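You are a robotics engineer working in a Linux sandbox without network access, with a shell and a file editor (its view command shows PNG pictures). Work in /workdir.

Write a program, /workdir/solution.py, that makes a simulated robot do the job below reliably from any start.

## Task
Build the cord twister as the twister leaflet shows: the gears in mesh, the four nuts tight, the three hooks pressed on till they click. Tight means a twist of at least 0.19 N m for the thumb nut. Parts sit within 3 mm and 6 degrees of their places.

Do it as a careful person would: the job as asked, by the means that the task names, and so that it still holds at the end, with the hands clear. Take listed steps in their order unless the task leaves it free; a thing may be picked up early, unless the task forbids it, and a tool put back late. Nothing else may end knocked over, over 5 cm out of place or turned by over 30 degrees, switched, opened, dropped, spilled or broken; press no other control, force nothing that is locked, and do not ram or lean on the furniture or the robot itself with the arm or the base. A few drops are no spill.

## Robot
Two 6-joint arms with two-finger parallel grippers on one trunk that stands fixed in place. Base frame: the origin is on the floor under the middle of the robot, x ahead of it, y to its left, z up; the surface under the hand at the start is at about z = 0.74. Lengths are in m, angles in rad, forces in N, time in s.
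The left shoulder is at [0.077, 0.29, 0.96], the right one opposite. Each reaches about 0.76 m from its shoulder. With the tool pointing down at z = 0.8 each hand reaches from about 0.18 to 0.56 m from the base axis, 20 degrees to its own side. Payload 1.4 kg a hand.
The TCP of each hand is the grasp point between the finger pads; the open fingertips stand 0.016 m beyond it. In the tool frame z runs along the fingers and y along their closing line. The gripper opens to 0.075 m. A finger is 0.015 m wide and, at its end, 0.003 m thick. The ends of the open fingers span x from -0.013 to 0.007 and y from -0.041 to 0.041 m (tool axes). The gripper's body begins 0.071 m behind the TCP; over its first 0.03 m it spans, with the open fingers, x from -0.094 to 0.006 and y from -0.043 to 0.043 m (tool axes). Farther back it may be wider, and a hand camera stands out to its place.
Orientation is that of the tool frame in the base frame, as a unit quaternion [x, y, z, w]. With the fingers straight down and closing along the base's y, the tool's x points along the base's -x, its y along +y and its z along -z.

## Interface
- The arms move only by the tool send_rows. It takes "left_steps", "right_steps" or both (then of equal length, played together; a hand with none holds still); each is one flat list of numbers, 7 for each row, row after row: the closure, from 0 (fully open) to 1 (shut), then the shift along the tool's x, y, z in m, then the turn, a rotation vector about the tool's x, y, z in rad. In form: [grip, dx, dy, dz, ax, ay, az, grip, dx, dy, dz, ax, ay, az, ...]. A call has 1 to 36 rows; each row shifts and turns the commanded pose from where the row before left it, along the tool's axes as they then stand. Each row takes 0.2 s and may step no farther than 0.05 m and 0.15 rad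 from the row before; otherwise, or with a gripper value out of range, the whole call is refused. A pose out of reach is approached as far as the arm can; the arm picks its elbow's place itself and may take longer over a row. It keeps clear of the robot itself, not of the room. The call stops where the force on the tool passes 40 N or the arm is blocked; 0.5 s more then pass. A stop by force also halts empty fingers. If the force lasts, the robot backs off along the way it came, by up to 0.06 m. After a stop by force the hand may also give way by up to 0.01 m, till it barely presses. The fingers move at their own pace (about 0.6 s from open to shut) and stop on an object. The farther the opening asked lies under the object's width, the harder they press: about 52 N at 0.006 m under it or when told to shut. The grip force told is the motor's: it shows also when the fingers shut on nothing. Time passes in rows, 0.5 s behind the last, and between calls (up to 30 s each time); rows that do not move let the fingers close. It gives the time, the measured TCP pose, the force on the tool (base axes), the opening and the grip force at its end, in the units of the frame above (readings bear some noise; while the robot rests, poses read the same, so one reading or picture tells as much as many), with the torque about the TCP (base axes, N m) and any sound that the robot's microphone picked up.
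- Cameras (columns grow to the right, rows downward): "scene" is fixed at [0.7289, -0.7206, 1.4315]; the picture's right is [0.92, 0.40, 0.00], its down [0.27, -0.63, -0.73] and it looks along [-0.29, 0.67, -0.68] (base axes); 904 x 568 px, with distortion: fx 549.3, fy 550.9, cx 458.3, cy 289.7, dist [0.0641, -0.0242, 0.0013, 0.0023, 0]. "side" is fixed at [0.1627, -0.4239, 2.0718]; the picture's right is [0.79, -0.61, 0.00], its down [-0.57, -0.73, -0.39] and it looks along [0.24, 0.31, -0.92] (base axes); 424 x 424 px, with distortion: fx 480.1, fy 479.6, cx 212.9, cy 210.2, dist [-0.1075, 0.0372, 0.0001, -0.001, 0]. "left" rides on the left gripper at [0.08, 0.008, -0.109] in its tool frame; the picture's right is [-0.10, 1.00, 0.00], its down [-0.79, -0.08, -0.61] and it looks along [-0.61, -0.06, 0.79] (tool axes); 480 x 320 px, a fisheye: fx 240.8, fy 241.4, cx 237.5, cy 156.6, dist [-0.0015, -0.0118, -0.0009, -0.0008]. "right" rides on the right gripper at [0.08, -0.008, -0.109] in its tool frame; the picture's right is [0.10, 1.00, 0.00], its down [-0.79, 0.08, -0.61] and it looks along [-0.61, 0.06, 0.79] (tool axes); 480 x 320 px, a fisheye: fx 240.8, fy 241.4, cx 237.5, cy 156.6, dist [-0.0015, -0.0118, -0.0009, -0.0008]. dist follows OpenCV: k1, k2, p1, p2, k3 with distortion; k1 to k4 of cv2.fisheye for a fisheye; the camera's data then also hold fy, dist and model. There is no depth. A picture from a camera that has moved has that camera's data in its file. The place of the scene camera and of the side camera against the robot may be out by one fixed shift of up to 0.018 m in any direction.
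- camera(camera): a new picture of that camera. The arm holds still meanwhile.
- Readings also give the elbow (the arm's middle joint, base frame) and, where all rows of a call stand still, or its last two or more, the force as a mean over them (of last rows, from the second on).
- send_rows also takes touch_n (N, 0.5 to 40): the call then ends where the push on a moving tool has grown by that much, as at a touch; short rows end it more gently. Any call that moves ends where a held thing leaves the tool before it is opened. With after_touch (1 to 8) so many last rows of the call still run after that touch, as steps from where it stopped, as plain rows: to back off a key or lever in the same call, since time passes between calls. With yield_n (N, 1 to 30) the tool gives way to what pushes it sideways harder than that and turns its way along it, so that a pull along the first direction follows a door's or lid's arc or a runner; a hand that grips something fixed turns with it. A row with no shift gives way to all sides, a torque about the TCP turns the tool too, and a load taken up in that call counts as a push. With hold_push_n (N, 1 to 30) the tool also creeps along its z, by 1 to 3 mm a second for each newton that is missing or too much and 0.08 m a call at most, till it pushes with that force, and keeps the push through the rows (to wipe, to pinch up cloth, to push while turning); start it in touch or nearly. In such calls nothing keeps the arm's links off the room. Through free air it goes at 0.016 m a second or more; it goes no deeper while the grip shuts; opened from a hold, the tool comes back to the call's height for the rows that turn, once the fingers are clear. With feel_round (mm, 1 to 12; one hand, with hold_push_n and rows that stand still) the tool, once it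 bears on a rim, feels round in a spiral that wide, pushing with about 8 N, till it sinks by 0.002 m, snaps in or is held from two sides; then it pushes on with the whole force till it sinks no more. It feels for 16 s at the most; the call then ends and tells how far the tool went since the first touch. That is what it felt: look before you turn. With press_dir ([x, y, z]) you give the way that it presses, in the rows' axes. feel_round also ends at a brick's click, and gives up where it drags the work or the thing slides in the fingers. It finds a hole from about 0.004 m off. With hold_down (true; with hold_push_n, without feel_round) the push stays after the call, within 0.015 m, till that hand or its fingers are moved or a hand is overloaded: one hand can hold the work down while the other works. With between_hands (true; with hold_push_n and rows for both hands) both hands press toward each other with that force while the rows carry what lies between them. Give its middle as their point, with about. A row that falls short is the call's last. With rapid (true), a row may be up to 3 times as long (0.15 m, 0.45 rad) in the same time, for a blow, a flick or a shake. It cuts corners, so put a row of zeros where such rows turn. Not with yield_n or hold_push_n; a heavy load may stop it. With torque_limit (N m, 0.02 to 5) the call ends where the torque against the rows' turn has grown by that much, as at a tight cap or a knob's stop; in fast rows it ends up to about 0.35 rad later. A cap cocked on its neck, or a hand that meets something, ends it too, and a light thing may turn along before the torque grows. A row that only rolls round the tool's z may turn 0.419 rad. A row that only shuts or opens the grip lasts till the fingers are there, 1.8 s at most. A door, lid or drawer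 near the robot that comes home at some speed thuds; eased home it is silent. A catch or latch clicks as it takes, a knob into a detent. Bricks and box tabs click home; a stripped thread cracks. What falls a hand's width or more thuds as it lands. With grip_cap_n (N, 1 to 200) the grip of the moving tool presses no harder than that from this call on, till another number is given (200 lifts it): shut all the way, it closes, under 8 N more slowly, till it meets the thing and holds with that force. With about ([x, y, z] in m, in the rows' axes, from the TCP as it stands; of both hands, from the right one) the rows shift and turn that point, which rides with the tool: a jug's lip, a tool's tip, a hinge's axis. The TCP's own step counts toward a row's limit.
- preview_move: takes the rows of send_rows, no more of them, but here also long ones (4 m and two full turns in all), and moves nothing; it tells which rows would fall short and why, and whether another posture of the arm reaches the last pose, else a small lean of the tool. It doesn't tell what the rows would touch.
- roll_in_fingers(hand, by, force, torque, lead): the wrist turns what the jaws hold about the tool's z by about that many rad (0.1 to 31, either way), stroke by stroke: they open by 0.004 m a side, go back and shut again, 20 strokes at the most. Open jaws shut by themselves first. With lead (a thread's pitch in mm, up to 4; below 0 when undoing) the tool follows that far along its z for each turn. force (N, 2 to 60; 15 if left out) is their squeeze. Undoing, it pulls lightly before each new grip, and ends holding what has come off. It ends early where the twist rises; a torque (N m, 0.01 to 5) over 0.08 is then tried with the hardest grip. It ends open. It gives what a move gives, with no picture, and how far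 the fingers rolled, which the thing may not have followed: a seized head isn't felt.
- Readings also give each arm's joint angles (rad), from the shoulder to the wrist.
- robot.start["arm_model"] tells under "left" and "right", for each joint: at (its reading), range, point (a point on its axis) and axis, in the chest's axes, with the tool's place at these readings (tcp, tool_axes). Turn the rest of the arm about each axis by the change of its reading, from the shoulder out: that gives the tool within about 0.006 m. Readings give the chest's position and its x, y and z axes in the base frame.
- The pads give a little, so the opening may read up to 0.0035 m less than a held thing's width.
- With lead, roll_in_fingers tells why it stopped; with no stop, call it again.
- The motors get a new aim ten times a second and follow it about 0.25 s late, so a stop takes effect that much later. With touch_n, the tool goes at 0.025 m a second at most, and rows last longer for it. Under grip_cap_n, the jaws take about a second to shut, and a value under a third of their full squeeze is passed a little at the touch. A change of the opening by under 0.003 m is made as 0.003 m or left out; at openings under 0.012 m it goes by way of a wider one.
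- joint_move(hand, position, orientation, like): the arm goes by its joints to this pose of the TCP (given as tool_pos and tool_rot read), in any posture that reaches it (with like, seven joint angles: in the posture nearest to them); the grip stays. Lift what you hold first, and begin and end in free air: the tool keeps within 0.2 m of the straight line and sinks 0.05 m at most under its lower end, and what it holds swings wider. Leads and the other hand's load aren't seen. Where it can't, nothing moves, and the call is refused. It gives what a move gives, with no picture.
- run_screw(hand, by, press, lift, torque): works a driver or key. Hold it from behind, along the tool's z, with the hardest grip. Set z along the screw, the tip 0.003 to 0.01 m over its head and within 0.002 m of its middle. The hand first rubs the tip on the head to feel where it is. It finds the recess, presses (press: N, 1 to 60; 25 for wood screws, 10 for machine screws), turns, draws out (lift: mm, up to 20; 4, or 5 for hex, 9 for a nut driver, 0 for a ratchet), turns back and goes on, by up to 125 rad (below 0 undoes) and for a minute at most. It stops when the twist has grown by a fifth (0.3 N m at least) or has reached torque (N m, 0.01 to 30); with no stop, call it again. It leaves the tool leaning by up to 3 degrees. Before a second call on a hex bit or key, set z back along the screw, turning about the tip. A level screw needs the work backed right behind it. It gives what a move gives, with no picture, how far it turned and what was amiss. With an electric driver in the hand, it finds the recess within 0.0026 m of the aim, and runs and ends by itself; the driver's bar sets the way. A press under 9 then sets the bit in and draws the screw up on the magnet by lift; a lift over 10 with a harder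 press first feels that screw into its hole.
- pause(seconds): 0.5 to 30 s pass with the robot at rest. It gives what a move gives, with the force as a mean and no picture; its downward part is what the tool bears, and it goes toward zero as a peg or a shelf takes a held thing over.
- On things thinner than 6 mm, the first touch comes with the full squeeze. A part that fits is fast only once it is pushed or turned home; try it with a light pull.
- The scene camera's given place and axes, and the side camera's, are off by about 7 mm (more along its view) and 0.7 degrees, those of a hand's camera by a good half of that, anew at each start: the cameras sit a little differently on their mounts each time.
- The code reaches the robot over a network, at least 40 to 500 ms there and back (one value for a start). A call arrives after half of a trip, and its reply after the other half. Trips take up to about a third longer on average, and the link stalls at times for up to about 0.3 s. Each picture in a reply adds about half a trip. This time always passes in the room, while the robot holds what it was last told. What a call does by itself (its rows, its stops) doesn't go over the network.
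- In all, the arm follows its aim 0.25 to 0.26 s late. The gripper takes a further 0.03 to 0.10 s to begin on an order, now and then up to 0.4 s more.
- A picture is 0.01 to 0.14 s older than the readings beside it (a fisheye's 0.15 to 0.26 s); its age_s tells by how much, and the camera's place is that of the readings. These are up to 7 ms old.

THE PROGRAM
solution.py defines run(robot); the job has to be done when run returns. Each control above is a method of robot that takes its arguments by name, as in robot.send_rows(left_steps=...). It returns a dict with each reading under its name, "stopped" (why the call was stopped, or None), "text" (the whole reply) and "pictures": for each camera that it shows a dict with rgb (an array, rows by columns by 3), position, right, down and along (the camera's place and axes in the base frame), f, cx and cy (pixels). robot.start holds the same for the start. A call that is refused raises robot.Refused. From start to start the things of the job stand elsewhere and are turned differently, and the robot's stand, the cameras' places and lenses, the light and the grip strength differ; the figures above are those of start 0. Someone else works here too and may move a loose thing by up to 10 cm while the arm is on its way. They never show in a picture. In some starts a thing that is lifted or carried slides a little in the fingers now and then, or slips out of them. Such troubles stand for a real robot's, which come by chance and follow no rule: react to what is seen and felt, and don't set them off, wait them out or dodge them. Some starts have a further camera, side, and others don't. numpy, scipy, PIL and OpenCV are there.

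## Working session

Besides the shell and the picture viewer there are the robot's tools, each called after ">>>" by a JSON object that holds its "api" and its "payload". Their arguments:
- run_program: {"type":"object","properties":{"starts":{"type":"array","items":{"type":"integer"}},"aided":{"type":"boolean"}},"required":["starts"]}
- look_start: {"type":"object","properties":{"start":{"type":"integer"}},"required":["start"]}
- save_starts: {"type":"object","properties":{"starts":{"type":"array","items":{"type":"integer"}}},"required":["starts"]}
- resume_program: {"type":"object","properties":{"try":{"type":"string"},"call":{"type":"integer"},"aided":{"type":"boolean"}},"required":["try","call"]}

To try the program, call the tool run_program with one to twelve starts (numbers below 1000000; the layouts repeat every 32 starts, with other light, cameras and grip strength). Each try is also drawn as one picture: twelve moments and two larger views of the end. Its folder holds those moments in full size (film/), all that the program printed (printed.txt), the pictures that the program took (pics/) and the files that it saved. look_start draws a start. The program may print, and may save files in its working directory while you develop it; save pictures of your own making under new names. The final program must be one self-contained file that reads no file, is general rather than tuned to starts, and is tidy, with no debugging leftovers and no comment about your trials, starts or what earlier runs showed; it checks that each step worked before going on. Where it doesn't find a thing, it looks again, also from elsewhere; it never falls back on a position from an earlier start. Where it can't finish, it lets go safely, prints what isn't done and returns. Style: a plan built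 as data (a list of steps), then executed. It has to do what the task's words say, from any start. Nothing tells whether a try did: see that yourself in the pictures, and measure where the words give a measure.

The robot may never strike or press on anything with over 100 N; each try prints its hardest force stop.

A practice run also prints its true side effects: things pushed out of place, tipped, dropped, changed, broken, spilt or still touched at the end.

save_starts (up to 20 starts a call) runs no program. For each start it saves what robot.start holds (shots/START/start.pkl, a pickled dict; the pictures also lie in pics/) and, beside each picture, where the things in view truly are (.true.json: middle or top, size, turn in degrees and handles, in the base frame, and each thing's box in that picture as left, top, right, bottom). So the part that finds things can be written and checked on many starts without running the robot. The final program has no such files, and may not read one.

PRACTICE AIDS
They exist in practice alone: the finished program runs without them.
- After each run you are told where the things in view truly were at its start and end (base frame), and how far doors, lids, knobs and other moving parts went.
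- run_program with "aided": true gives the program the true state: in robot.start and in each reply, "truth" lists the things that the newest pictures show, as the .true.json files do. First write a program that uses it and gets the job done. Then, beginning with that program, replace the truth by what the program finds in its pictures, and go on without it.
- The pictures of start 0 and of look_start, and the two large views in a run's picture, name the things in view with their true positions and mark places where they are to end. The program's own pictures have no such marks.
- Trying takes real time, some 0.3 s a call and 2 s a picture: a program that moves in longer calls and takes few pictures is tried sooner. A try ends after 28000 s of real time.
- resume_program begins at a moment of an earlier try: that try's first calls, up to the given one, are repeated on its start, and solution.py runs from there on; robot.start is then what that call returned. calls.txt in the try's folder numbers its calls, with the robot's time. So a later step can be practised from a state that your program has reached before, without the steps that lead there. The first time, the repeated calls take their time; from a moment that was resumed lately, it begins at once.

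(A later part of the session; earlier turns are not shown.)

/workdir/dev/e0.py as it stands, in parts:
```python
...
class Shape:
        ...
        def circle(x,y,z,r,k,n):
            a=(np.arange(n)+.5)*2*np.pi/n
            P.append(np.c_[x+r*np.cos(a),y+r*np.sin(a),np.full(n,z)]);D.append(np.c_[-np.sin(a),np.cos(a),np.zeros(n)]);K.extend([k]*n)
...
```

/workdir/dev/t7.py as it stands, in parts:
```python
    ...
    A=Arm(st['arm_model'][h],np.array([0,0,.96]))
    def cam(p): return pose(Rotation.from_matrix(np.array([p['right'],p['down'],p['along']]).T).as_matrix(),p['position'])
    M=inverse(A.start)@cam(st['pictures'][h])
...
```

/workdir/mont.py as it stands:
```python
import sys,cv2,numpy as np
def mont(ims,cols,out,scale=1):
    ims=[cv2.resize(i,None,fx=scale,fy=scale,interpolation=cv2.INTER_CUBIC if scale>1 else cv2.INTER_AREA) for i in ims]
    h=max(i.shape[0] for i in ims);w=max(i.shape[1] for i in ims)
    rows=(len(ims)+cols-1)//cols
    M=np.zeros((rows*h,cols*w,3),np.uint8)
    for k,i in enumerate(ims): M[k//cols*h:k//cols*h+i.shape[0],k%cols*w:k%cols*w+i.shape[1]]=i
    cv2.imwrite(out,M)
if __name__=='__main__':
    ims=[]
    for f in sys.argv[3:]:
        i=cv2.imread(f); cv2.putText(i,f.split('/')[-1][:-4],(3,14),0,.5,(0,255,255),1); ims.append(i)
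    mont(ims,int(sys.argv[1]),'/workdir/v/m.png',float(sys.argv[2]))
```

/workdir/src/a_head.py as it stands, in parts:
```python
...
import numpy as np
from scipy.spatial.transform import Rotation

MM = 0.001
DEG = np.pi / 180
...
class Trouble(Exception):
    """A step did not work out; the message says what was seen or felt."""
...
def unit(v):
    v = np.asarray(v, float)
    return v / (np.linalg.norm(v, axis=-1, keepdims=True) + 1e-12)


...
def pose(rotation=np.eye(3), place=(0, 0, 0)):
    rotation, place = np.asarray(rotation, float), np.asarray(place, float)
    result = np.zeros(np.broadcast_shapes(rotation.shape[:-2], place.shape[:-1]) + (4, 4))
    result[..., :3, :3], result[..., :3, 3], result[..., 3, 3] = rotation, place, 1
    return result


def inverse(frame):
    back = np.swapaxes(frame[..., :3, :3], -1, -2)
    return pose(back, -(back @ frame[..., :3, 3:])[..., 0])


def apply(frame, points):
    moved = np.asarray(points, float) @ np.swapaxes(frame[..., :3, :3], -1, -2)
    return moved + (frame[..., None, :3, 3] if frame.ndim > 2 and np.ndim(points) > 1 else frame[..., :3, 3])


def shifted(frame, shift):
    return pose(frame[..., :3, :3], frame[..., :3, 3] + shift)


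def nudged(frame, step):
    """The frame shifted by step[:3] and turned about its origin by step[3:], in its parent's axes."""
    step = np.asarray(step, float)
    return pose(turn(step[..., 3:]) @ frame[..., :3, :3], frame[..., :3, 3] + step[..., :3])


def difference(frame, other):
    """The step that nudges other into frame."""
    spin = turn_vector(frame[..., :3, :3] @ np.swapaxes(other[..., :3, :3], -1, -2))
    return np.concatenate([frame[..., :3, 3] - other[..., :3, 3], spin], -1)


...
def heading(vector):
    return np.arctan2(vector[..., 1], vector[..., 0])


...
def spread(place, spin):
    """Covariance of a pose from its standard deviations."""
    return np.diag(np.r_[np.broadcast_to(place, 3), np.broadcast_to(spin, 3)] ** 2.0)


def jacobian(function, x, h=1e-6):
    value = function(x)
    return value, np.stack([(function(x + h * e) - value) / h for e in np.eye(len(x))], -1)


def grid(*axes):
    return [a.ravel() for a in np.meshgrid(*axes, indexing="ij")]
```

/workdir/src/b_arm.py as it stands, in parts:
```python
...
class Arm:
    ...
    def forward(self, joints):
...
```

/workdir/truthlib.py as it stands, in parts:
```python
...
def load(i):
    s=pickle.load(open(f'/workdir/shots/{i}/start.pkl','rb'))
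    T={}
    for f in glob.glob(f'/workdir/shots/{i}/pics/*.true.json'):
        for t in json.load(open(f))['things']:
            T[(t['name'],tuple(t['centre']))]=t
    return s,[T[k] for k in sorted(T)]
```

```bash
cd /workdir; sed -i 's/^from scipy.spatial.transform import Rotation/from scipy.spatial import ConvexHull\nfrom scipy.spatial.transform import Rotation/' src/a_head.py
cat > src/c_shape.py <<'E'

# ---------------------------------------------------------------- shapes

def box(low, high):
    return np.array(list(itertools.product(*zip(low, high))), float)


def path_marks(points, spacing=2.0):
    """Evenly spread points with their directions along a polyline."""
    points = np.asarray(points, float)
    lengths = np.r_[0, np.cumsum(np.linalg.norm(np.diff(points, axis=0), axis=1))]
    count = max(2, int(round(lengths[-1] / spacing)))
    at = (np.arange(count) + 0.5) * lengths[-1] / count
    piece = np.searchsorted(lengths, at) - 1
    direction = unit(points[piece + 1] - points[piece])
    return np.c_[points[piece] + direction * (at - lengths[piece])[:, None], direction]


def ring_marks(x, y, z, radius, spacing=2.0):
    count = max(10, int(2 * np.pi * radius / spacing))
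    angle = (np.arange(count) + 0.5) * 2 * np.pi / count
    cos, sin = np.cos(angle), np.sin(angle)
    return np.c_[x + radius * cos, y + radius * sin, z + 0 * cos, -sin, cos, 0 * cos]


def square_marks(half_x, half_y, z, spacing=4.0):
    corners = [(half_x * a, half_y * b, z) for a, b in ((1, 1), (-1, 1), (-1, -1), (1, -1), (1, 1))]
    return np.vstack([path_marks(corners[i:i + 2], spacing)[1:-1] for i in range(4)])


class Shape:
    """A solid of upright cylinders (x, y, bottom, top, radius) and convex hulls, given in mm.

    marks are points and directions of its sharp edges. sides are the cylinders whose outline shows.
    """

    def __init__(self, cylinders=(), hulls=(), marks=(), sides=None):
        self.cylinders = np.array(cylinders, float).reshape(-1, 5) * MM
        self.sides = self.cylinders if sides is None else np.array(sides, float).reshape(-1, 5) * MM
        self.corners = [np.array(corners, float) * MM for corners in hulls]
        self.hulls = [np.unique(ConvexHull(c).equations.round(7), axis=0) for c in self.corners]
        self.marks = np.vstack([np.zeros((0, 6)), *marks]) * [MM, MM, MM, 1, 1, 1]
        rims = [ring_marks(x, y, z, r, 5 * MM)[:, :3] for x, y, low, top, r in self.cylinders
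                for z in np.linspace(low, top, 2 + int((top - low) / 0.012))]
        self.skin = np.vstack(rims + self.corners)
        self.middle = (self.skin.min(0) + self.skin.max(0)) / 2
        self.radius = np.linalg.norm(self.skin - self.middle, axis=1).max()

    def edges(self, eye):
        found = [self.marks]
        for x, y, low, top, radius in self.sides:
            offset = eye[:2] - (x, y)
            half = np.arccos(min(radius / (np.linalg.norm(offset) + 1e-9), 1))
            count = max(2, int((top - low) / (2 * MM)))
            z = low + (np.arange(count) + 0.5) * (top - low) / count
            for angle in heading(offset) + np.array([-half, half]):
                found.append(np.c_[0 * z + x + radius * np.cos(angle), 0 * z + y + radius * np.sin(angle),
                                   z, 0 * z, 0 * z, 0 * z + 1])
        found = np.vstack(found)
        return found[:, :3], found[:, 3:]

    def hides(self, eye, points, grown=-0.2 * MM):
        """Which of the points lie behind the solid, seen from eye."""
        ray = points - eye
        ray = np.where(abs(ray) < 1e-9, 1e-9, ray)
        hidden = np.zeros(len(points), bool)
        for x, y, low, top, radius in self.cylinders:
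            offset = eye[:2] - (x, y)
            a, b = (ray[:, :2] ** 2).sum(1), ray[:, :2] @ offset
            square = b * b - a * (offset @ offset - (radius + grown) ** 2)
            root = np.sqrt(np.maximum(square, 0))
            ends = np.sort((np.array([low - grown, top + grown]) - eye[2]) / ray[:, 2:], axis=1)
            enter, leave = np.maximum((-b - root) / a, ends[:, 0]), np.minimum((-b + root) / a, ends[:, 1])
            hidden |= (square > 0) & (np.maximum(enter, 0) < np.minimum(leave, 1))
        for planes in self.hulls:
            slope = ray @ planes[:, :3].T
            slope = np.where(abs(slope) < 1e-12, 1e-12, slope)
            cut = (grown - planes[:, :3] @ eye - planes[:, 3]) / slope
            hidden |= np.where(slope < 0, cut, 0).max(1) < np.where(slope > 0, cut, 1).min(1).clip(None, 1)
        return hidden

    def distance(self, points):
        nearest = np.full(len(points), 1.0)
        for x, y, low, top, radius in self.cylinders:
            out = np.hypot(points[:, 0] - x, points[:, 1] - y) - radius
            over = np.maximum(low - points[:, 2], points[:, 2] - top)
            nearest = np.minimum(nearest, np.where((out > 0) & (over > 0), np.hypot(out, over), np.maximum(out, over)))
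        for planes in self.hulls:
            nearest = np.minimum(nearest, (points @ planes[:, :3].T + planes[:, 3]).max(1))
        return nearest


class Body:
    """A shape at a pose that is known to within the covariance doubt."""

    def __init__(self, shape, frame, doubt=None):
        self.shape, self.frame, self.doubt = shape, frame, doubt

    @property
    def middle(self):
        return apply(self.frame, self.shape.middle)

    def hides(self, eye, points, **grown):
        back = inverse(self.frame)
        return self.shape.hides(apply(back, eye), apply(back, points), **grown)

E
cat > src/e_vision.py <<'E'

# ---------------------------------------------------------------- pictures

class Shot:
    """One picture with its lens, the camera's pose and the bodies of the hand that took it."""

    def __init__(self, picture):
        self.rgb = np.asarray(picture["rgb"])
        self.focal = np.array([picture["f"], picture.get("fy", picture["f"])], float)
        self.centre = np.array([picture["cx"], picture["cy"]], float)
        self.lens = np.array(picture.get("dist", np.zeros(5)), float)
        self.fisheye = picture.get("model") == "fisheye"
        axes = np.array([picture["right"], picture["down"], picture["along"]], float).T
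        self.told = pose(Rotation.from_matrix(axes).as_matrix(), picture["position"])
        self.frame, self.blockers = self.told, []
        self.image = cv2.GaussianBlur(self.rgb.astype(np.float32), (0, 0), 0.7)
        across, down = (cv2.Sobel(self.image, cv2.CV_32F, *order, scale=1 / 8) for order in ((1, 0), (0, 1)))
        xx, xy, yy = (across * across).sum(2), (across * down).sum(2), (down * down).sum(2)
        self.grain = np.sqrt(np.median(xx + yy))
        self.slant = np.dstack([xx - yy, 2 * xy]) / (xx + yy + (3 + 2 * self.grain) ** 2)[..., None]

    @property
    def eye(self):
        return self.frame[:3, 3]

    def pixels(self, points):
        local = (np.asarray(points) - self.eye) @ self.frame[:3, :3]
        x, y, z = np.moveaxis(local, -1, 0)
        k = self.lens
        if self.fisheye:
            radius = np.hypot(x, y) + 1e-12
            angle = np.arctan2(radius, z)
            square = np.minimum(angle * angle, 2)
            gain = angle * (1 + square * (k[0] + square * (k[1] + square * (k[2] + square * k[3])))) / radius
            return np.stack([x * gain, y * gain], -1) * self.focal + self.centre
        x, y = x / np.maximum(z, 1e-3), y / np.maximum(z, 1e-3)
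        square = np.minimum(x * x + y * y, 1.5)
        gain = 1 + square * (k[0] + square * (k[1] + square * k[4]))
        return np.stack([x * gain + 2 * k[2] * x * y + k[3] * (square + 2 * x * x),
                         y * gain + 2 * k[3] * x * y + k[2] * (square + 2 * y * y)], -1) * self.focal + self.centre

    def rays(self, pixels):
        matrix = np.array([[self.focal[0], 0, self.centre[0]], [0, self.focal[1], self.centre[1]], [0, 0, 1]])
        straighten = cv2.fisheye.undistortPoints if self.fisheye else cv2.undistortPoints
        flat = straighten(np.array(pixels, float).reshape(-1, 1, 2), matrix, self.lens).reshape(-1, 2)
        return unit(np.c_[flat, np.ones(len(flat))]) @ self.frame[:3, :3].T

    def on_level(self, pixels, z):
        rays = self.rays(pixels)
        return self.eye + rays * ((z - self.eye[2]) / np.minimum(rays[:, 2], -0.02))[:, None]

    def shows(self, points, others=()):
        """Which points are inside the picture and behind neither the hand nor the other bodies."""
        pixels = self.pixels(points)
        seen = ((pixels > 3) & (pixels < np.array(self.rgb.shape[1::-1]) - 4)).all(1)
        if self.fisheye:
            seen &= np.linalg.norm((pixels - self.centre) / self.focal, axis=1) < 1
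        for body, grown in [(b, 1.5 * MM) for b in self.blockers] + [(b, -0.2 * MM) for b in others]:
            if seen.any():
                rays, centre = points[seen] - self.eye, body.middle - self.eye
                along = np.clip(rays @ centre / (rays * rays).sum(1), 0, 1)
                if np.linalg.norm(along[:, None] * rays - centre, axis=1).min() < body.shape.radius + 2 * MM:
                    seen[seen] = ~body.hides(self.eye, points[seen], grown=grown)
        return seen

    def sample(self, pixels, image=None, smooth=cv2.INTER_LINEAR):
        image = self.image if image is None else image
        pixels = np.asarray(pixels, np.float32)
        flat = pixels.reshape(-1, 1, 2) if pixels.ndim < 3 else pixels
        values = cv2.remap(image, flat, None, smooth, borderMode=cv2.BORDER_REPLICATE)
        return values.reshape(pixels.shape[:-1] + image.shape[2:])

    def outline(self, body, others=()):
        """The body's visible edge points, their pixels and edge normals, and the share in view."""
        eye = apply(inverse(body.frame), self.eye)
        local, directions = body.shape.edges(eye)
        facing = ~body.shape.hides(eye, local)
        local, directions = local[facing], directions[facing]
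        seen = self.shows(apply(body.frame, local), others)
        local, directions = local[seen], directions[seen]
        pixels = self.pixels(apply(body.frame, local))
        along = unit(self.pixels(apply(body.frame, local + 1e-4 * directions)) - pixels)
        return local, pixels, np.c_[-along[:, 1], along[:, 0]], seen.mean()

    def agreement(self, pixels, normals):
        """Per edge point, from 1 on an edge that runs the right way to -1 on one that runs across."""
        double = np.c_[normals[:, 0] ** 2 - normals[:, 1] ** 2, 2 * normals[:, 0] * normals[:, 1]]
        return (self.sample(pixels, self.slant) * double).sum(-1)

    def nearest_edges(self, pixels, normals, sigma):
        """Offsets to the likeliest edge along each normal, and how much each one counts."""
        steps = np.arange(-np.ceil(2.5 * sigma) - 0.5, np.ceil(2.5 * sigma) + 0.51, 0.5)
        lines = pixels[:, None] + steps[:, None] * normals[:, None]
        along = np.c_[normals[:, 1], -normals[:, 0]][:, None]
        colour = sum(self.sample(lines + k * along, smooth=cv2.INTER_CUBIC) for k in (-1, 0, 1)) / 3
        slope, steps = np.linalg.norm(colour[:, 2:] - colour[:, :-2], axis=2), steps[1:-1]
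        peak = (slope[:, 1:-1] >= slope[:, :-2]) & (slope[:, 1:-1] > slope[:, 2:])
        score = peak * np.minimum(slope[:, 1:-1], 25) * np.exp(-0.5 * (steps[1:-1] / sigma) ** 2)
        row, best = np.arange(len(pixels)), score.argmax(1) + 1
        before, top, after = slope[row, best - 1], slope[row, best], slope[row, best + 1]
        offsets = steps[best] + np.clip(0.25 * (before - after) / np.minimum(before - 2 * top + after, -1e-6), -1, 1)
        return offsets, (score.max(1) > 0) * np.clip((top - 1 - self.grain) / 8, 0, 1)

    def match(self, body, others=()):
        """How well the body's outline lies on edges of the picture (0 to 1), and the share in view."""
        _, pixels, normals, share = self.outline(body, others)
        if len(pixels) < 8:
            return 0.0, 0.0
        offsets, weights = self.nearest_edges(pixels, normals, 1.0)
        straight = self.agreement(pixels + offsets[:, None] * normals, normals)
        return float(np.mean(weights * np.exp(-(offsets / 1.1) ** 2) * np.clip(straight * 2, 0, 1))), share

    def slide(self, body, others=()):
        """The body moved across the line of sight, within its doubt, to where its outline fits best."""
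        _, pixels, normals, _ = self.outline(body, others)
        middle = body.middle
        _, gain = jacobian(lambda step: self.pixels(middle + step), np.zeros(3))
        blur = gain @ body.doubt[:3, :3] @ gain.T + np.eye(2)
        reach = np.minimum(np.ceil(3 * np.sqrt(np.diag(blur))), 30)
        if len(pixels) < 8:
            return body.frame
        shifts = np.stack(grid(*[np.arange(-r, r + 1) for r in reach]), -1)
        thin = slice(None, None, 1 + len(pixels) // 200)
        score = self.agreement(pixels[thin] + shifts[:, None], normals[thin]).mean(1)
        score -= 0.012 * (shifts @ np.linalg.inv(blur) * shifts).sum(1)
        return shifted(body.frame, body.doubt[:3, :3] @ gain.T @ np.linalg.solve(blur - 0.99 * np.eye(2), shifts[score.argmax()]))


def fit(body, shots, others=(), start=None, sigmas=(2.5, 1.8, 1.3, 1.0, 1.0), noise=1.2):
    """The body's pose and doubt after matching its edges in the shots, weighed against what was known."""
    moved = Body(body.shape, body.frame if start is None else start)
    known = np.linalg.inv(body.doubt)
    normal = known
    for sigma in sigmas:
        found = []
        for shot in shots:
            local, pixels, normals, _ = shot.outline(moved, others)
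            if len(local) >= 8:
                offsets, weights = shot.nearest_edges(pixels, normals, sigma)
                targets = pixels + offsets[:, None] * normals
                weights = weights * np.clip(0.3 + 1.5 * shot.agreement(targets, normals), 0.05, 1)
                found.append((shot, local, normals, targets, weights))
        for _ in range(2):
            normal, pull = known, known @ difference(moved.frame, body.frame)
            for shot, local, normals, targets, weights in found:
                points = apply(moved.frame, local)
                miss, slope = jacobian(lambda s: ((shot.pixels(points + s) - targets) * normals).sum(1), np.zeros(3))
                slope = np.c_[slope, np.cross(points - moved.frame[:3, 3], slope)]
                weights = weights / (1 + (miss / (0.5 * sigma)) ** 2) / noise ** 2
                normal, pull = normal + slope.T @ (weights[:, None] * slope), pull + slope.T @ (weights * miss)
            moved.frame = nudged(moved.frame, -np.linalg.solve(normal, pull))
    moved.doubt = np.linalg.inv(normal)
    return moved


def track(body, shot, others=()):
    """Follows a body into a new shot. Gives the body, how well it matches, and the share in view."""
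    tries = [fit(body, [shot], others, start) for start in (body.frame, shot.slide(body, others))]
    scores = [shot.match(found, others) for found in tries]
    best = int(scores[1][0] > scores[0][0] + 0.02)
    return tries[best], *scores[best]

E
cat > src/f_hand.py <<'E'

# ---------------------------------------------------------------- hand

FINGER_BACK = np.array([(-7.2, 0, 16), (-17.7, 0, 5), (-27.2, 0, -10), (-36.6, 0, -25), (-46.9, 0, -40)])
FINGER_OUTSIDE = np.array([(6.3, 2.3, 16), (6.8, 4.2, 3), (6.7, 6.6, -10), (8.4, 9.4, -22), (8.6, 14.7, -35),
                           (9.0, 20.3, -50)])
# Cross sections of a finger: z, then from and to in x, then its thickness.
FINGER_CUTS = np.array([(16, -7, 6.5, 3), (3, -17, 7, 4.8), (-10, -27, 7, 7.2), (-22, -35, 8, 10), (-40, -49, 9, 18),
                        (-55, -72, 9, 23), (-71, -94, 9, 25)])
OPENING = 75 * MM


def hand_shape(width):
    """Fingers and palm, as they block the hand camera's view."""
    hulls = [box((-94, -46, -105), (9, 46, -66))]
    for side, (a, b) in itertools.product((1, -1), ((0, 2), (2, 3), (3, 6))):
        hulls.append([(x, side * (width / MM / 2 + y), z) for z, back, front, thick in FINGER_CUTS[[a, b]]
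                      for x in (back, front) for y in (0.6, thick)])
    return Shape(hulls=hulls)


def hand_balls(width, camera):
    """Balls (x, y, z, radius) that fill the fingers, the palm, the wrist and the camera on its rod."""
    balls = []
    for z in (14.5, 11, 7, 3, -2, -7, -13, -20, -28, -38, -49, -61):
        back, front, thick = (np.interp(-z, -FINGER_CUTS[:, 0], FINGER_CUTS[:, k]) for k in (1, 2, 3))
        radius = thick / 2
        count = int(np.ceil((front - back - thick) / max(3.5, 1.3 * radius))) + 1
        balls += [(x, side * (width / MM / 2 + radius), z, radius)
                  for x in np.linspace(back + radius, front - radius, count) for side in (1, -1)]
    balls += [(x, y, -84, 16) for x in np.linspace(-80, -8, 5) for y in np.linspace(-34, 34, 5)]
    balls += [(-44, 0, z, 36) for z in (-120, -150, -180)] + [(-44, 0, -225, 48), (-95, 0, -168, 40)]
    lens = camera[:3, 3] / MM
    housing = lens - 4 * camera[:3, 2]
    balls += [(*(housing + camera[:3, :3] @ corner), 8) for corner in box((-6, -6, -6), (6, 6, 6))]
    balls += [(*(lens + share * (np.array([-44, 0, -112]) - lens)), 6) for share in np.linspace(0.12, 0.75, 9)]
    return np.array(balls) * MM


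class Hand:
    """Moves one arm. Its public poses are true ones; the motors' readings differ by the joint offsets."""

    def __init__(self, robot, side):
        start = robot.start
        self.robot, self.side = robot, side
        self.arm = Arm(start["arm_model"][side], np.array(start["chest position"]))
        self.told_mount = inverse(self.arm.start) @ Shot(start["pictures"][side]).told
        self.mount, self.offsets = self.told_mount, np.zeros(6)
        self.command, self.adrift = self.arm.start, 0
        self.gap, self.load = OPENING, None
        self.note(start)

    def note(self, reply):
        self.reply = reply
        self.reading = pose(Rotation.from_quat(reply[self.side + "_tool_rot"]).as_matrix(),
                            reply[self.side + "_tool_pos"])
        self.width = reply[self.side + "_grip_width"]
        self.force = np.array(reply[self.side + "_contact_force"])

    def true(self, reading):
        return self.arm.forward(self.arm.joints(reading) + self.offsets)

    def joints(self, frame):
        return self.arm.joints(frame) - self.offsets

    def frame_at(self, joints):
        return self.arm.forward(joints + self.offsets)

    def margin(self, frame):
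        return self.arm.margin(self.joints(frame))

    @property
    def frame(self):
        return self.true(self.reading)

    @property
    def aim(self):
        return self.true(self.command)

    def rows(self, frames, gaps, stride, twist):
        """Rows that take the command through the frames, none longer than stride or twist."""
        rows, command = [], self.command
        for target, gap in zip(self.arm.forward(self.joints(np.array(frames))), gaps):
            step = difference(target, command)
            count = int(np.ceil(max(np.linalg.norm(step[:3]) / stride, np.linalg.norm(step[3:]) / twist, 1e-9)))
            for _ in range(count):
                local = command[:3, :3].T @ step.reshape(2, 3).T / count
                command = nudged(command, step / count)
                rows.append(([float(np.clip(1 - gap / OPENING, 0, 1)), *local.T.ravel().tolist()], command))
        return rows

    def play(self, frames, gaps=None, rest=0, stride=0.045, twist=0.14, **options):
        """Commands the frames in turn and rests for some rows. Gives why it stopped early, if it did."""
        frames = list(frames) + [frames[-1]] * rest
        gaps = list(np.broadcast_to(self.gap if gaps is None else gaps, len(frames) - rest))
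        rows = self.rows(frames, gaps + gaps[-1:] * rest, stride, twist)
        for first in range(0, len(rows), 36):
            chunk = rows[first:first + 36]
            reply = self.robot.send_rows(**{self.side + "_steps": [x for row, _ in chunk for x in row]}, **options)
            self.note(reply)
            self.command, self.gap = chunk[-1][1], (1 - chunk[-1][0][0]) * OPENING
            if reply["stopped"]:
                self.command, self.adrift = self.reading, 3
                return reply["stopped"]
        return None

    def go(self, frames, rest=0, **options):
        """Moves through free air."""
        stopped = self.play(frames, rest=rest, **options)
        if stopped:
            raise Trouble(f"the {self.side} hand was stopped: {stopped}")

    def settle(self, target, within=0.5 * MM, tries=4):
        """Corrects for the joints' friction till the hand is at the target."""
        for _ in range(tries):
            miss = difference(target, self.frame)
            if np.linalg.norm(miss[:3]) < within and np.linalg.norm(miss[3:]) < 12 * within:
                break
            self.go([nudged(self.aim, miss)], rest=1)

    def set_gap(self, gap, **options):
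        self.go([self.aim], gaps=gap, **options)

    def look(self):
        shot = Shot(self.robot.camera(camera=self.side)["pictures"][self.side])
        shot.reading, shot.width = shot.told @ inverse(self.told_mount), self.width
        self.place_shot(shot)
        return shot

    def place_shot(self, shot):
        shot.tool = self.true(shot.reading)
        shot.frame = shot.tool @ self.mount
        shot.blockers = [Body(hand_shape(shot.width), shot.tool)]


def find_mount(hand, shots):
    """The camera's true place on the hand, and its doubt, from the outline of the dark fingers."""
    def outline(shot, mount):
        shot.frame = mount
        marks, inward = [], []
        for side in (1, -1):
            for line, way in ((FINGER_BACK, side), (FINGER_OUTSIDE, -side)):
                if line is FINGER_OUTSIDE or shot.width > 30 * MM:
                    marks.append(path_marks((line + (0, shot.width / MM / 2 + 0.6, 0)) * (1, side, 1), 2.5))
                    inward += [way] * len(marks[-1])
        points, directions = np.vstack(marks)[:, :3] * MM, np.vstack(marks)[:, 3:]
        pixels = shot.pixels(points)
        along = unit(shot.pixels(points + 1e-4 * directions) - pixels)
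        normals = np.c_[-along[:, 1], along[:, 0]]
        return points, pixels, normals * (np.sign(normals[:, 0]) * inward)[:, None]

    def darkening(shot, pixels, normals, half):
        return (shot.sample(pixels - half * normals) - shot.sample(pixels + half * normals)).mean(-1)

    shifts = np.stack(grid(np.arange(-24, 25.0), np.arange(-24, 25.0)), -1)
    score = 0
    for shot in shots:
        _, pixels, normals = outline(shot, hand.told_mount)
        score = score + darkening(shot, pixels + shifts[:, None], normals, 3).clip(-30, 30).mean(1)
    sideways = -shifts[score.argmax()] / shots[0].focal * np.linalg.norm(hand.told_mount[:3, 3])
    mount = shifted(hand.told_mount, hand.told_mount[:3, :2] @ sideways)
    known = np.linalg.inv(spread(4 * MM, 0.35 * DEG))
    for sigma in (5, 4, 3, 2, 1.5, 1, 1):
        normal, pull = known, known @ difference(mount, hand.told_mount)
        for shot in shots:
            points, pixels, normals = outline(shot, mount)
            steps = np.arange(-2 * sigma, 2 * sigma + 0.01, 0.1)
            contrast = darkening(shot, pixels + steps[:, None, None] * normals, normals, 0.8)
            best = (contrast * np.exp(-0.1 * (steps / sigma) ** 2)[:, None]).argmax(0)
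            targets = pixels + steps[best, None] * normals

            def misses(step):
                shot.frame = nudged(mount, step)
                return ((shot.pixels(points) - targets) * normals).sum(1)

            miss, slope = jacobian(misses, np.zeros(6))
            weights = np.clip(contrast.max(0) / 12 - 0.2, 0, 1) / (1 + (miss / (0.6 * sigma)) ** 2) / len(shots)
            normal, pull = normal + slope.T @ (weights[:, None] * slope), pull + slope.T @ (weights * miss)
        mount = nudged(mount, -np.linalg.solve(normal, pull))
    return mount, np.linalg.inv(normal)

E
cat > src/d_parts.py <<'E'

# ---------------------------------------------------------------- the kit (mm)

BUSHES = [(0.0, 0.0)] + [(40.5 * np.cos(a), 40.5 * np.sin(a)) for a in np.radians([0, 120, 240])]
STUDS = [(58.0, 58.0), (58.0, -58.0), (-58.0, 58.0), (-58.0, -58.0)]
BUSH_TOP, STUD_TOP = 12.2, 54.3

BASE = Shape(
    cylinders=[(x, y, 0, BUSH_TOP, 9.3) for x, y in BUSHES] + [(x, y, 0, STUD_TOP, 2.8) for x, y in STUDS],
    hulls=[box((-78, -78, -8), (78, 78, 0))],
    marks=[square_marks(78, 78, 0), square_marks(78, 78, -8)]
    + [ring_marks(x, y, z, r) for x, y in BUSHES for z, r in ((0, 9.3), (BUSH_TOP, 9.3), (BUSH_TOP, 3.5))],
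    sides=[(x, y, 0, BUSH_TOP, 9.3) for x, y in BUSHES])

E
cat > dev/lib.py <<'E'
import glob,sys,pickle,os,time
sys.path[:0]=['/workdir']
exec(compile(''.join(open(f).read() for f in sorted(glob.glob('/workdir/src/*.py'))),'/workdir/dev/_all.py','exec'))
open('/workdir/dev/_all.py','w').write(''.join(open(f).read() for f in sorted(glob.glob('/workdir/src/*.py'))))
from mont import mont
np.set_printoptions(precision=4,suppress=True,linewidth=200)
def draw(shot,bodies,z=3,others=(),centre=None,half=60,gamma=1):
    im=cv2.resize(shot.rgb[:,:,::-1],None,fx=z,fy=z,interpolation=cv2.INTER_CUBIC)
    if gamma!=1: im=(255*(im/255.)**gamma).astype(np.uint8)
    for k,b in enumerate(bodies):
        for u in shot.outline(b,others)[1]: cv2.circle(im,tuple(int(round(x)) for x in (u+.5)*z-.5),1,[(255,0,255),(0,255,255),(255,255,0)][k%3],-1)
    if centre is not None:
        u=shot.pixels(centre) if len(centre)==3 else np.array(centre,float)
        im=cv2.getRectSubPix(im,(int(2*half*z),int(2*half*z)),tuple(np.clip(np.round(u*z),0,np.array(im.shape[1::-1])-1)))
    return im
E
cat > dev/t8.py <<'E'
exec(open('/workdir/dev/lib.py').read())
class R: pass
F=pickle.load(open('/workdir/dev/basefits.pkl','rb'))
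for run in('005_start5','005_start7','005_start0','005_start3'):
    L=pickle.load(open(f'/workdir/runs/{run}/log.pkl','rb'));r=R();r.start=L[0][1]
    H={h:Hand(r,h) for h in('left','right')};S={h:[] for h in H}
    for l in L:
        if l[0]=='pic' and l[1] in H:
            s=Shot(l[2]['pictures'][l[1]]);s.reading=s.told@inverse(H[l[1]].told_mount);s.width=.075;S[l[1]].append(s)
    for h in H:
        for sub in(S[h][:1],S[h][:5],S[h][5:10]):
            t=time.time();m,c=find_mount(H[h],sub);d=difference(m,H[h].told_mount);Rm=H[h].told_mount[:3,:3]
            print(run,h,(Rm.T@d[:3]*1e3).round(2),np.degrees(Rm.T@d[3:]).round(2),(np.sqrt(np.diag(c))*1e3).round(1),round(time.time()-t,2))
E
python3 dev/t8.py
```

```text
005_start5 left [-0.05 -7.38 -1.54] [0.12 0.12 0.23] [0.4 0.8 0.5 2.9 4.2 5.2] 0.02
005_start5 left [ 0.16 -7.3  -1.69] [0.15 0.06 0.25] [0.4 0.8 0.5 3.  4.2 5.2] 0.07
005_start5 left [ 0.1  -7.3  -1.63] [0.15 0.09 0.27] [0.4 0.8 0.5 3.  4.2 5.2] 0.07
005_start5 right [ 0.25 -2.27  6.62] [-0.14  0.13  0.08] [0.4 0.8 0.5 3.  4.1 5.3] 0.02
005_start5 right [ 0.24 -2.18  6.68] [-0.09  0.14  0.06] [0.4 0.8 0.5 3.1 4.  5.3] 0.07
005_start5 right [ 0.2  -2.37  7.04] [-0.1   0.16  0.06] [0.4 0.8 0.5 3.1 4.  5.3] 0.07
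005_start7 left [  2.88   0.09 -10.74] [0.16 0.25 0.37] [0.5 0.9 0.6 3.2 4.4 5.3] 0.02
005_start7 left [  2.88   0.07 -10.78] [0.18 0.26 0.41] [0.5 0.9 0.6 3.2 4.3 5.3] 0.07
005_start7 left [  2.87   0.04 -10.76] [0.17 0.26 0.39] [0.5 0.9 0.6 3.2 4.2 5.3] 0.07
005_start7 right [-3.36 -2.81  1.64] [ 0.16 -0.01 -0.08] [0.4 0.8 0.5 3.  4.3 5.3] 0.01
005_start7 right [-3.35 -2.92  1.73] [ 0.11 -0.01 -0.07] [0.4 0.8 0.5 3.  4.1 5.3] 0.07
005_start7 right [-3.38 -2.91  1.7 ] [ 0.1   0.   -0.09] [0.4 0.8 0.5 3.  4.  5.3] 0.07
005_start0 left [-1.5   1.71 -3.18] [-0.07  0.03  0.13] [0.4 0.9 0.5 3.3 4.  5.3] 0.01
005_start0 left [-1.47  1.74 -3.23] [-0.07  0.03  0.13] [0.4 0.9 0.5 3.3 4.1 5.3] 0.06
005_start0 left [-1.36  1.72 -3.21] [-0.06 -0.02  0.11] [0.4 0.8 0.5 3.2 4.  5.3] 0.06
005_start0 right [-0.22  2.43  4.92] [-0.2   0.12  0.16] [0.4 0.8 0.5 3.2 3.9 5.3] 0.01
005_start0 right [-0.23  2.54  4.72] [-0.21  0.12  0.15] [0.4 0.8 0.5 3.3 4.  5.3] 0.06
005_start0 right [-0.25  2.45  4.8 ] [-0.22  0.14  0.2 ] [0.4 0.8 0.5 3.2 3.9 5.3] 0.06
005_start3 left [ 3.41  0.23 -1.53] [0.1  0.48 0.7 ] [0.4 0.8 0.5 3.1 4.  5.3] 0.02
005_start3 left [ 3.53  0.25 -1.53] [0.12 0.42 0.66] [0.4 0.8 0.5 3.2 4.1 5.3] 0.07
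005_start3 left [ 3.61  0.32 -1.53] [0.15 0.39 0.65] [0.4 0.8 0.5 3.2 4.  5.3] 0.07
005_start3 right [-1.28 -0.18  3.24] [-0.26  0.07 -0.03] [0.4 0.8 0.5 3.2 4.2 5.4] 0.01
005_start3 right [-1.26 -0.21  3.24] [-0.28  0.05 -0.05] [0.4 0.8 0.5 3.1 4.  5.3] 0.07
005_start3 right [-1.3  -0.23  3.32] [-0.27  0.06 -0.06] [0.4 0.8 0.5 3.1 4.  5.3] 0.07
```

```bash
cd /workdir && ls -la . src dev runs && wc -l src/*.py
```

```text
.:
total 60
drwxr-xr-x 10 agent agent 4096 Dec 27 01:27 .
drwxr-xr-x 22 root  root  4096 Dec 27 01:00 ..
drwxr-xr-x  2 agent agent 4096 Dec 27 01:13 __pycache__
drwxr-xr-x  3 agent agent 4096 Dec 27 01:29 dev
-rw-r--r--  1 agent agent 1799 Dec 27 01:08 kin0.py
-rw-r--r--  1 agent agent  676 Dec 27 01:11 mont.py
drwxr-xr-x  2 agent agent 4096 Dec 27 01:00 pics
drwxr-xr-x 10 agent agent 4096 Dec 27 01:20 runs
drwxr-xr-x 34 agent agent 4096 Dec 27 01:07 shots
-rw-r--r--  1 agent agent 2176 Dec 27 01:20 solution.py
drwxr-xr-x  2 agent agent 4096 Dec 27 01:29 src
drwxr-xr-x  3 agent agent 4096 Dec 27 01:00 start0
-rw-r--r--  1 agent agent  318 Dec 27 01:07 truthlib.py
drwxr-xr-x  2 agent agent 4096 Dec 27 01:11 v

dev:
total 624
drwxr-xr-x  3 agent agent   4096 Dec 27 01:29 .
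drwxr-xr-x 10 agent agent   4096 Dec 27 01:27 ..
drwxr-xr-x  2 agent agent   4096 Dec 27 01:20 __pycache__
-rw-r--r--  1 agent agent  31029 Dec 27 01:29 _all.py
-rw-r--r--  1 agent agent 539660 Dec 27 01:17 basefits.pkl
-rw-r--r--  1 agent agent   4914 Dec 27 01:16 e0.py
-rw-r--r--  1 agent agent   1000 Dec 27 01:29 lib.py
-rw-r--r--  1 agent agent    480 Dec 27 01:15 t1.py
-rw-r--r--  1 agent agent   1273 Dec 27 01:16 t2.py
-rw-r--r--  1 agent agent   2945 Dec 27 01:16 t3.py
-rw-r--r--  1 agent agent   3302 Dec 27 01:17 t4.py
-rw-r--r--  1 agent agent    876 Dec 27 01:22 t5.py
-rw-r--r--  1 agent agent   3798 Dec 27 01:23 t6.py
-rw-r--r--  1 agent agent   1528 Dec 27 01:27 t7.py
-rw-r--r--  1 agent agent    811 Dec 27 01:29 t8.py
-rw-r--r--  1 agent agent   1799 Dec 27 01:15 v0.py
-rw-r--r--  1 agent agent   1779 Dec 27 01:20 xlib.py

runs:
total 40
drwxr-xr-x 10 agent agent 4096 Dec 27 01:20 .
drwxr-xr-x 10 agent agent 4096 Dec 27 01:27 ..
drwxr-xr-x  3 agent agent 4096 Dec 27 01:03 002_start1
drwxr-xr-x  4 agent agent 4096 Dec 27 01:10 004_start5
drwxr-xr-x  4 agent agent 4096 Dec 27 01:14 005_start0
drwxr-xr-x  4 agent agent 4096 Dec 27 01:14 005_start3
drwxr-xr-x  4 agent agent 4096 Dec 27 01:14 005_start5
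drwxr-xr-x  4 agent agent 4096 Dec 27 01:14 005_start7
drwxr-xr-x  4 agent agent 4096 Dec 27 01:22 006_start22
drwxr-xr-x  4 agent agent 4096 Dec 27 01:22 006_start5

src:
total 52
drwxr-xr-x  2 agent agent 4096 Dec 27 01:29 .
drwxr-xr-x 10 agent agent 4096 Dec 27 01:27 ..
-rw-r--r--  1 agent agent 3463 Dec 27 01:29 a_head.py
-rw-r--r--  1 agent agent 3400 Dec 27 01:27 b_arm.py
-rw-r--r--  1 agent agent 5121 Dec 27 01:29 c_shape.py
-rw-r--r--  1 agent agent  678 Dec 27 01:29 d_parts.py
-rw-r--r--  1 agent agent 9492 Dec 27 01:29 e_vision.py
-rw-r--r--  1 agent agent 8875 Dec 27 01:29 f_hand.py
  111 src/a_head.py
   61 src/b_arm.py
  106 src/c_shape.py
   14 src/d_parts.py
  162 src/e_vision.py
  181 src/f_hand.py
  635 total
```

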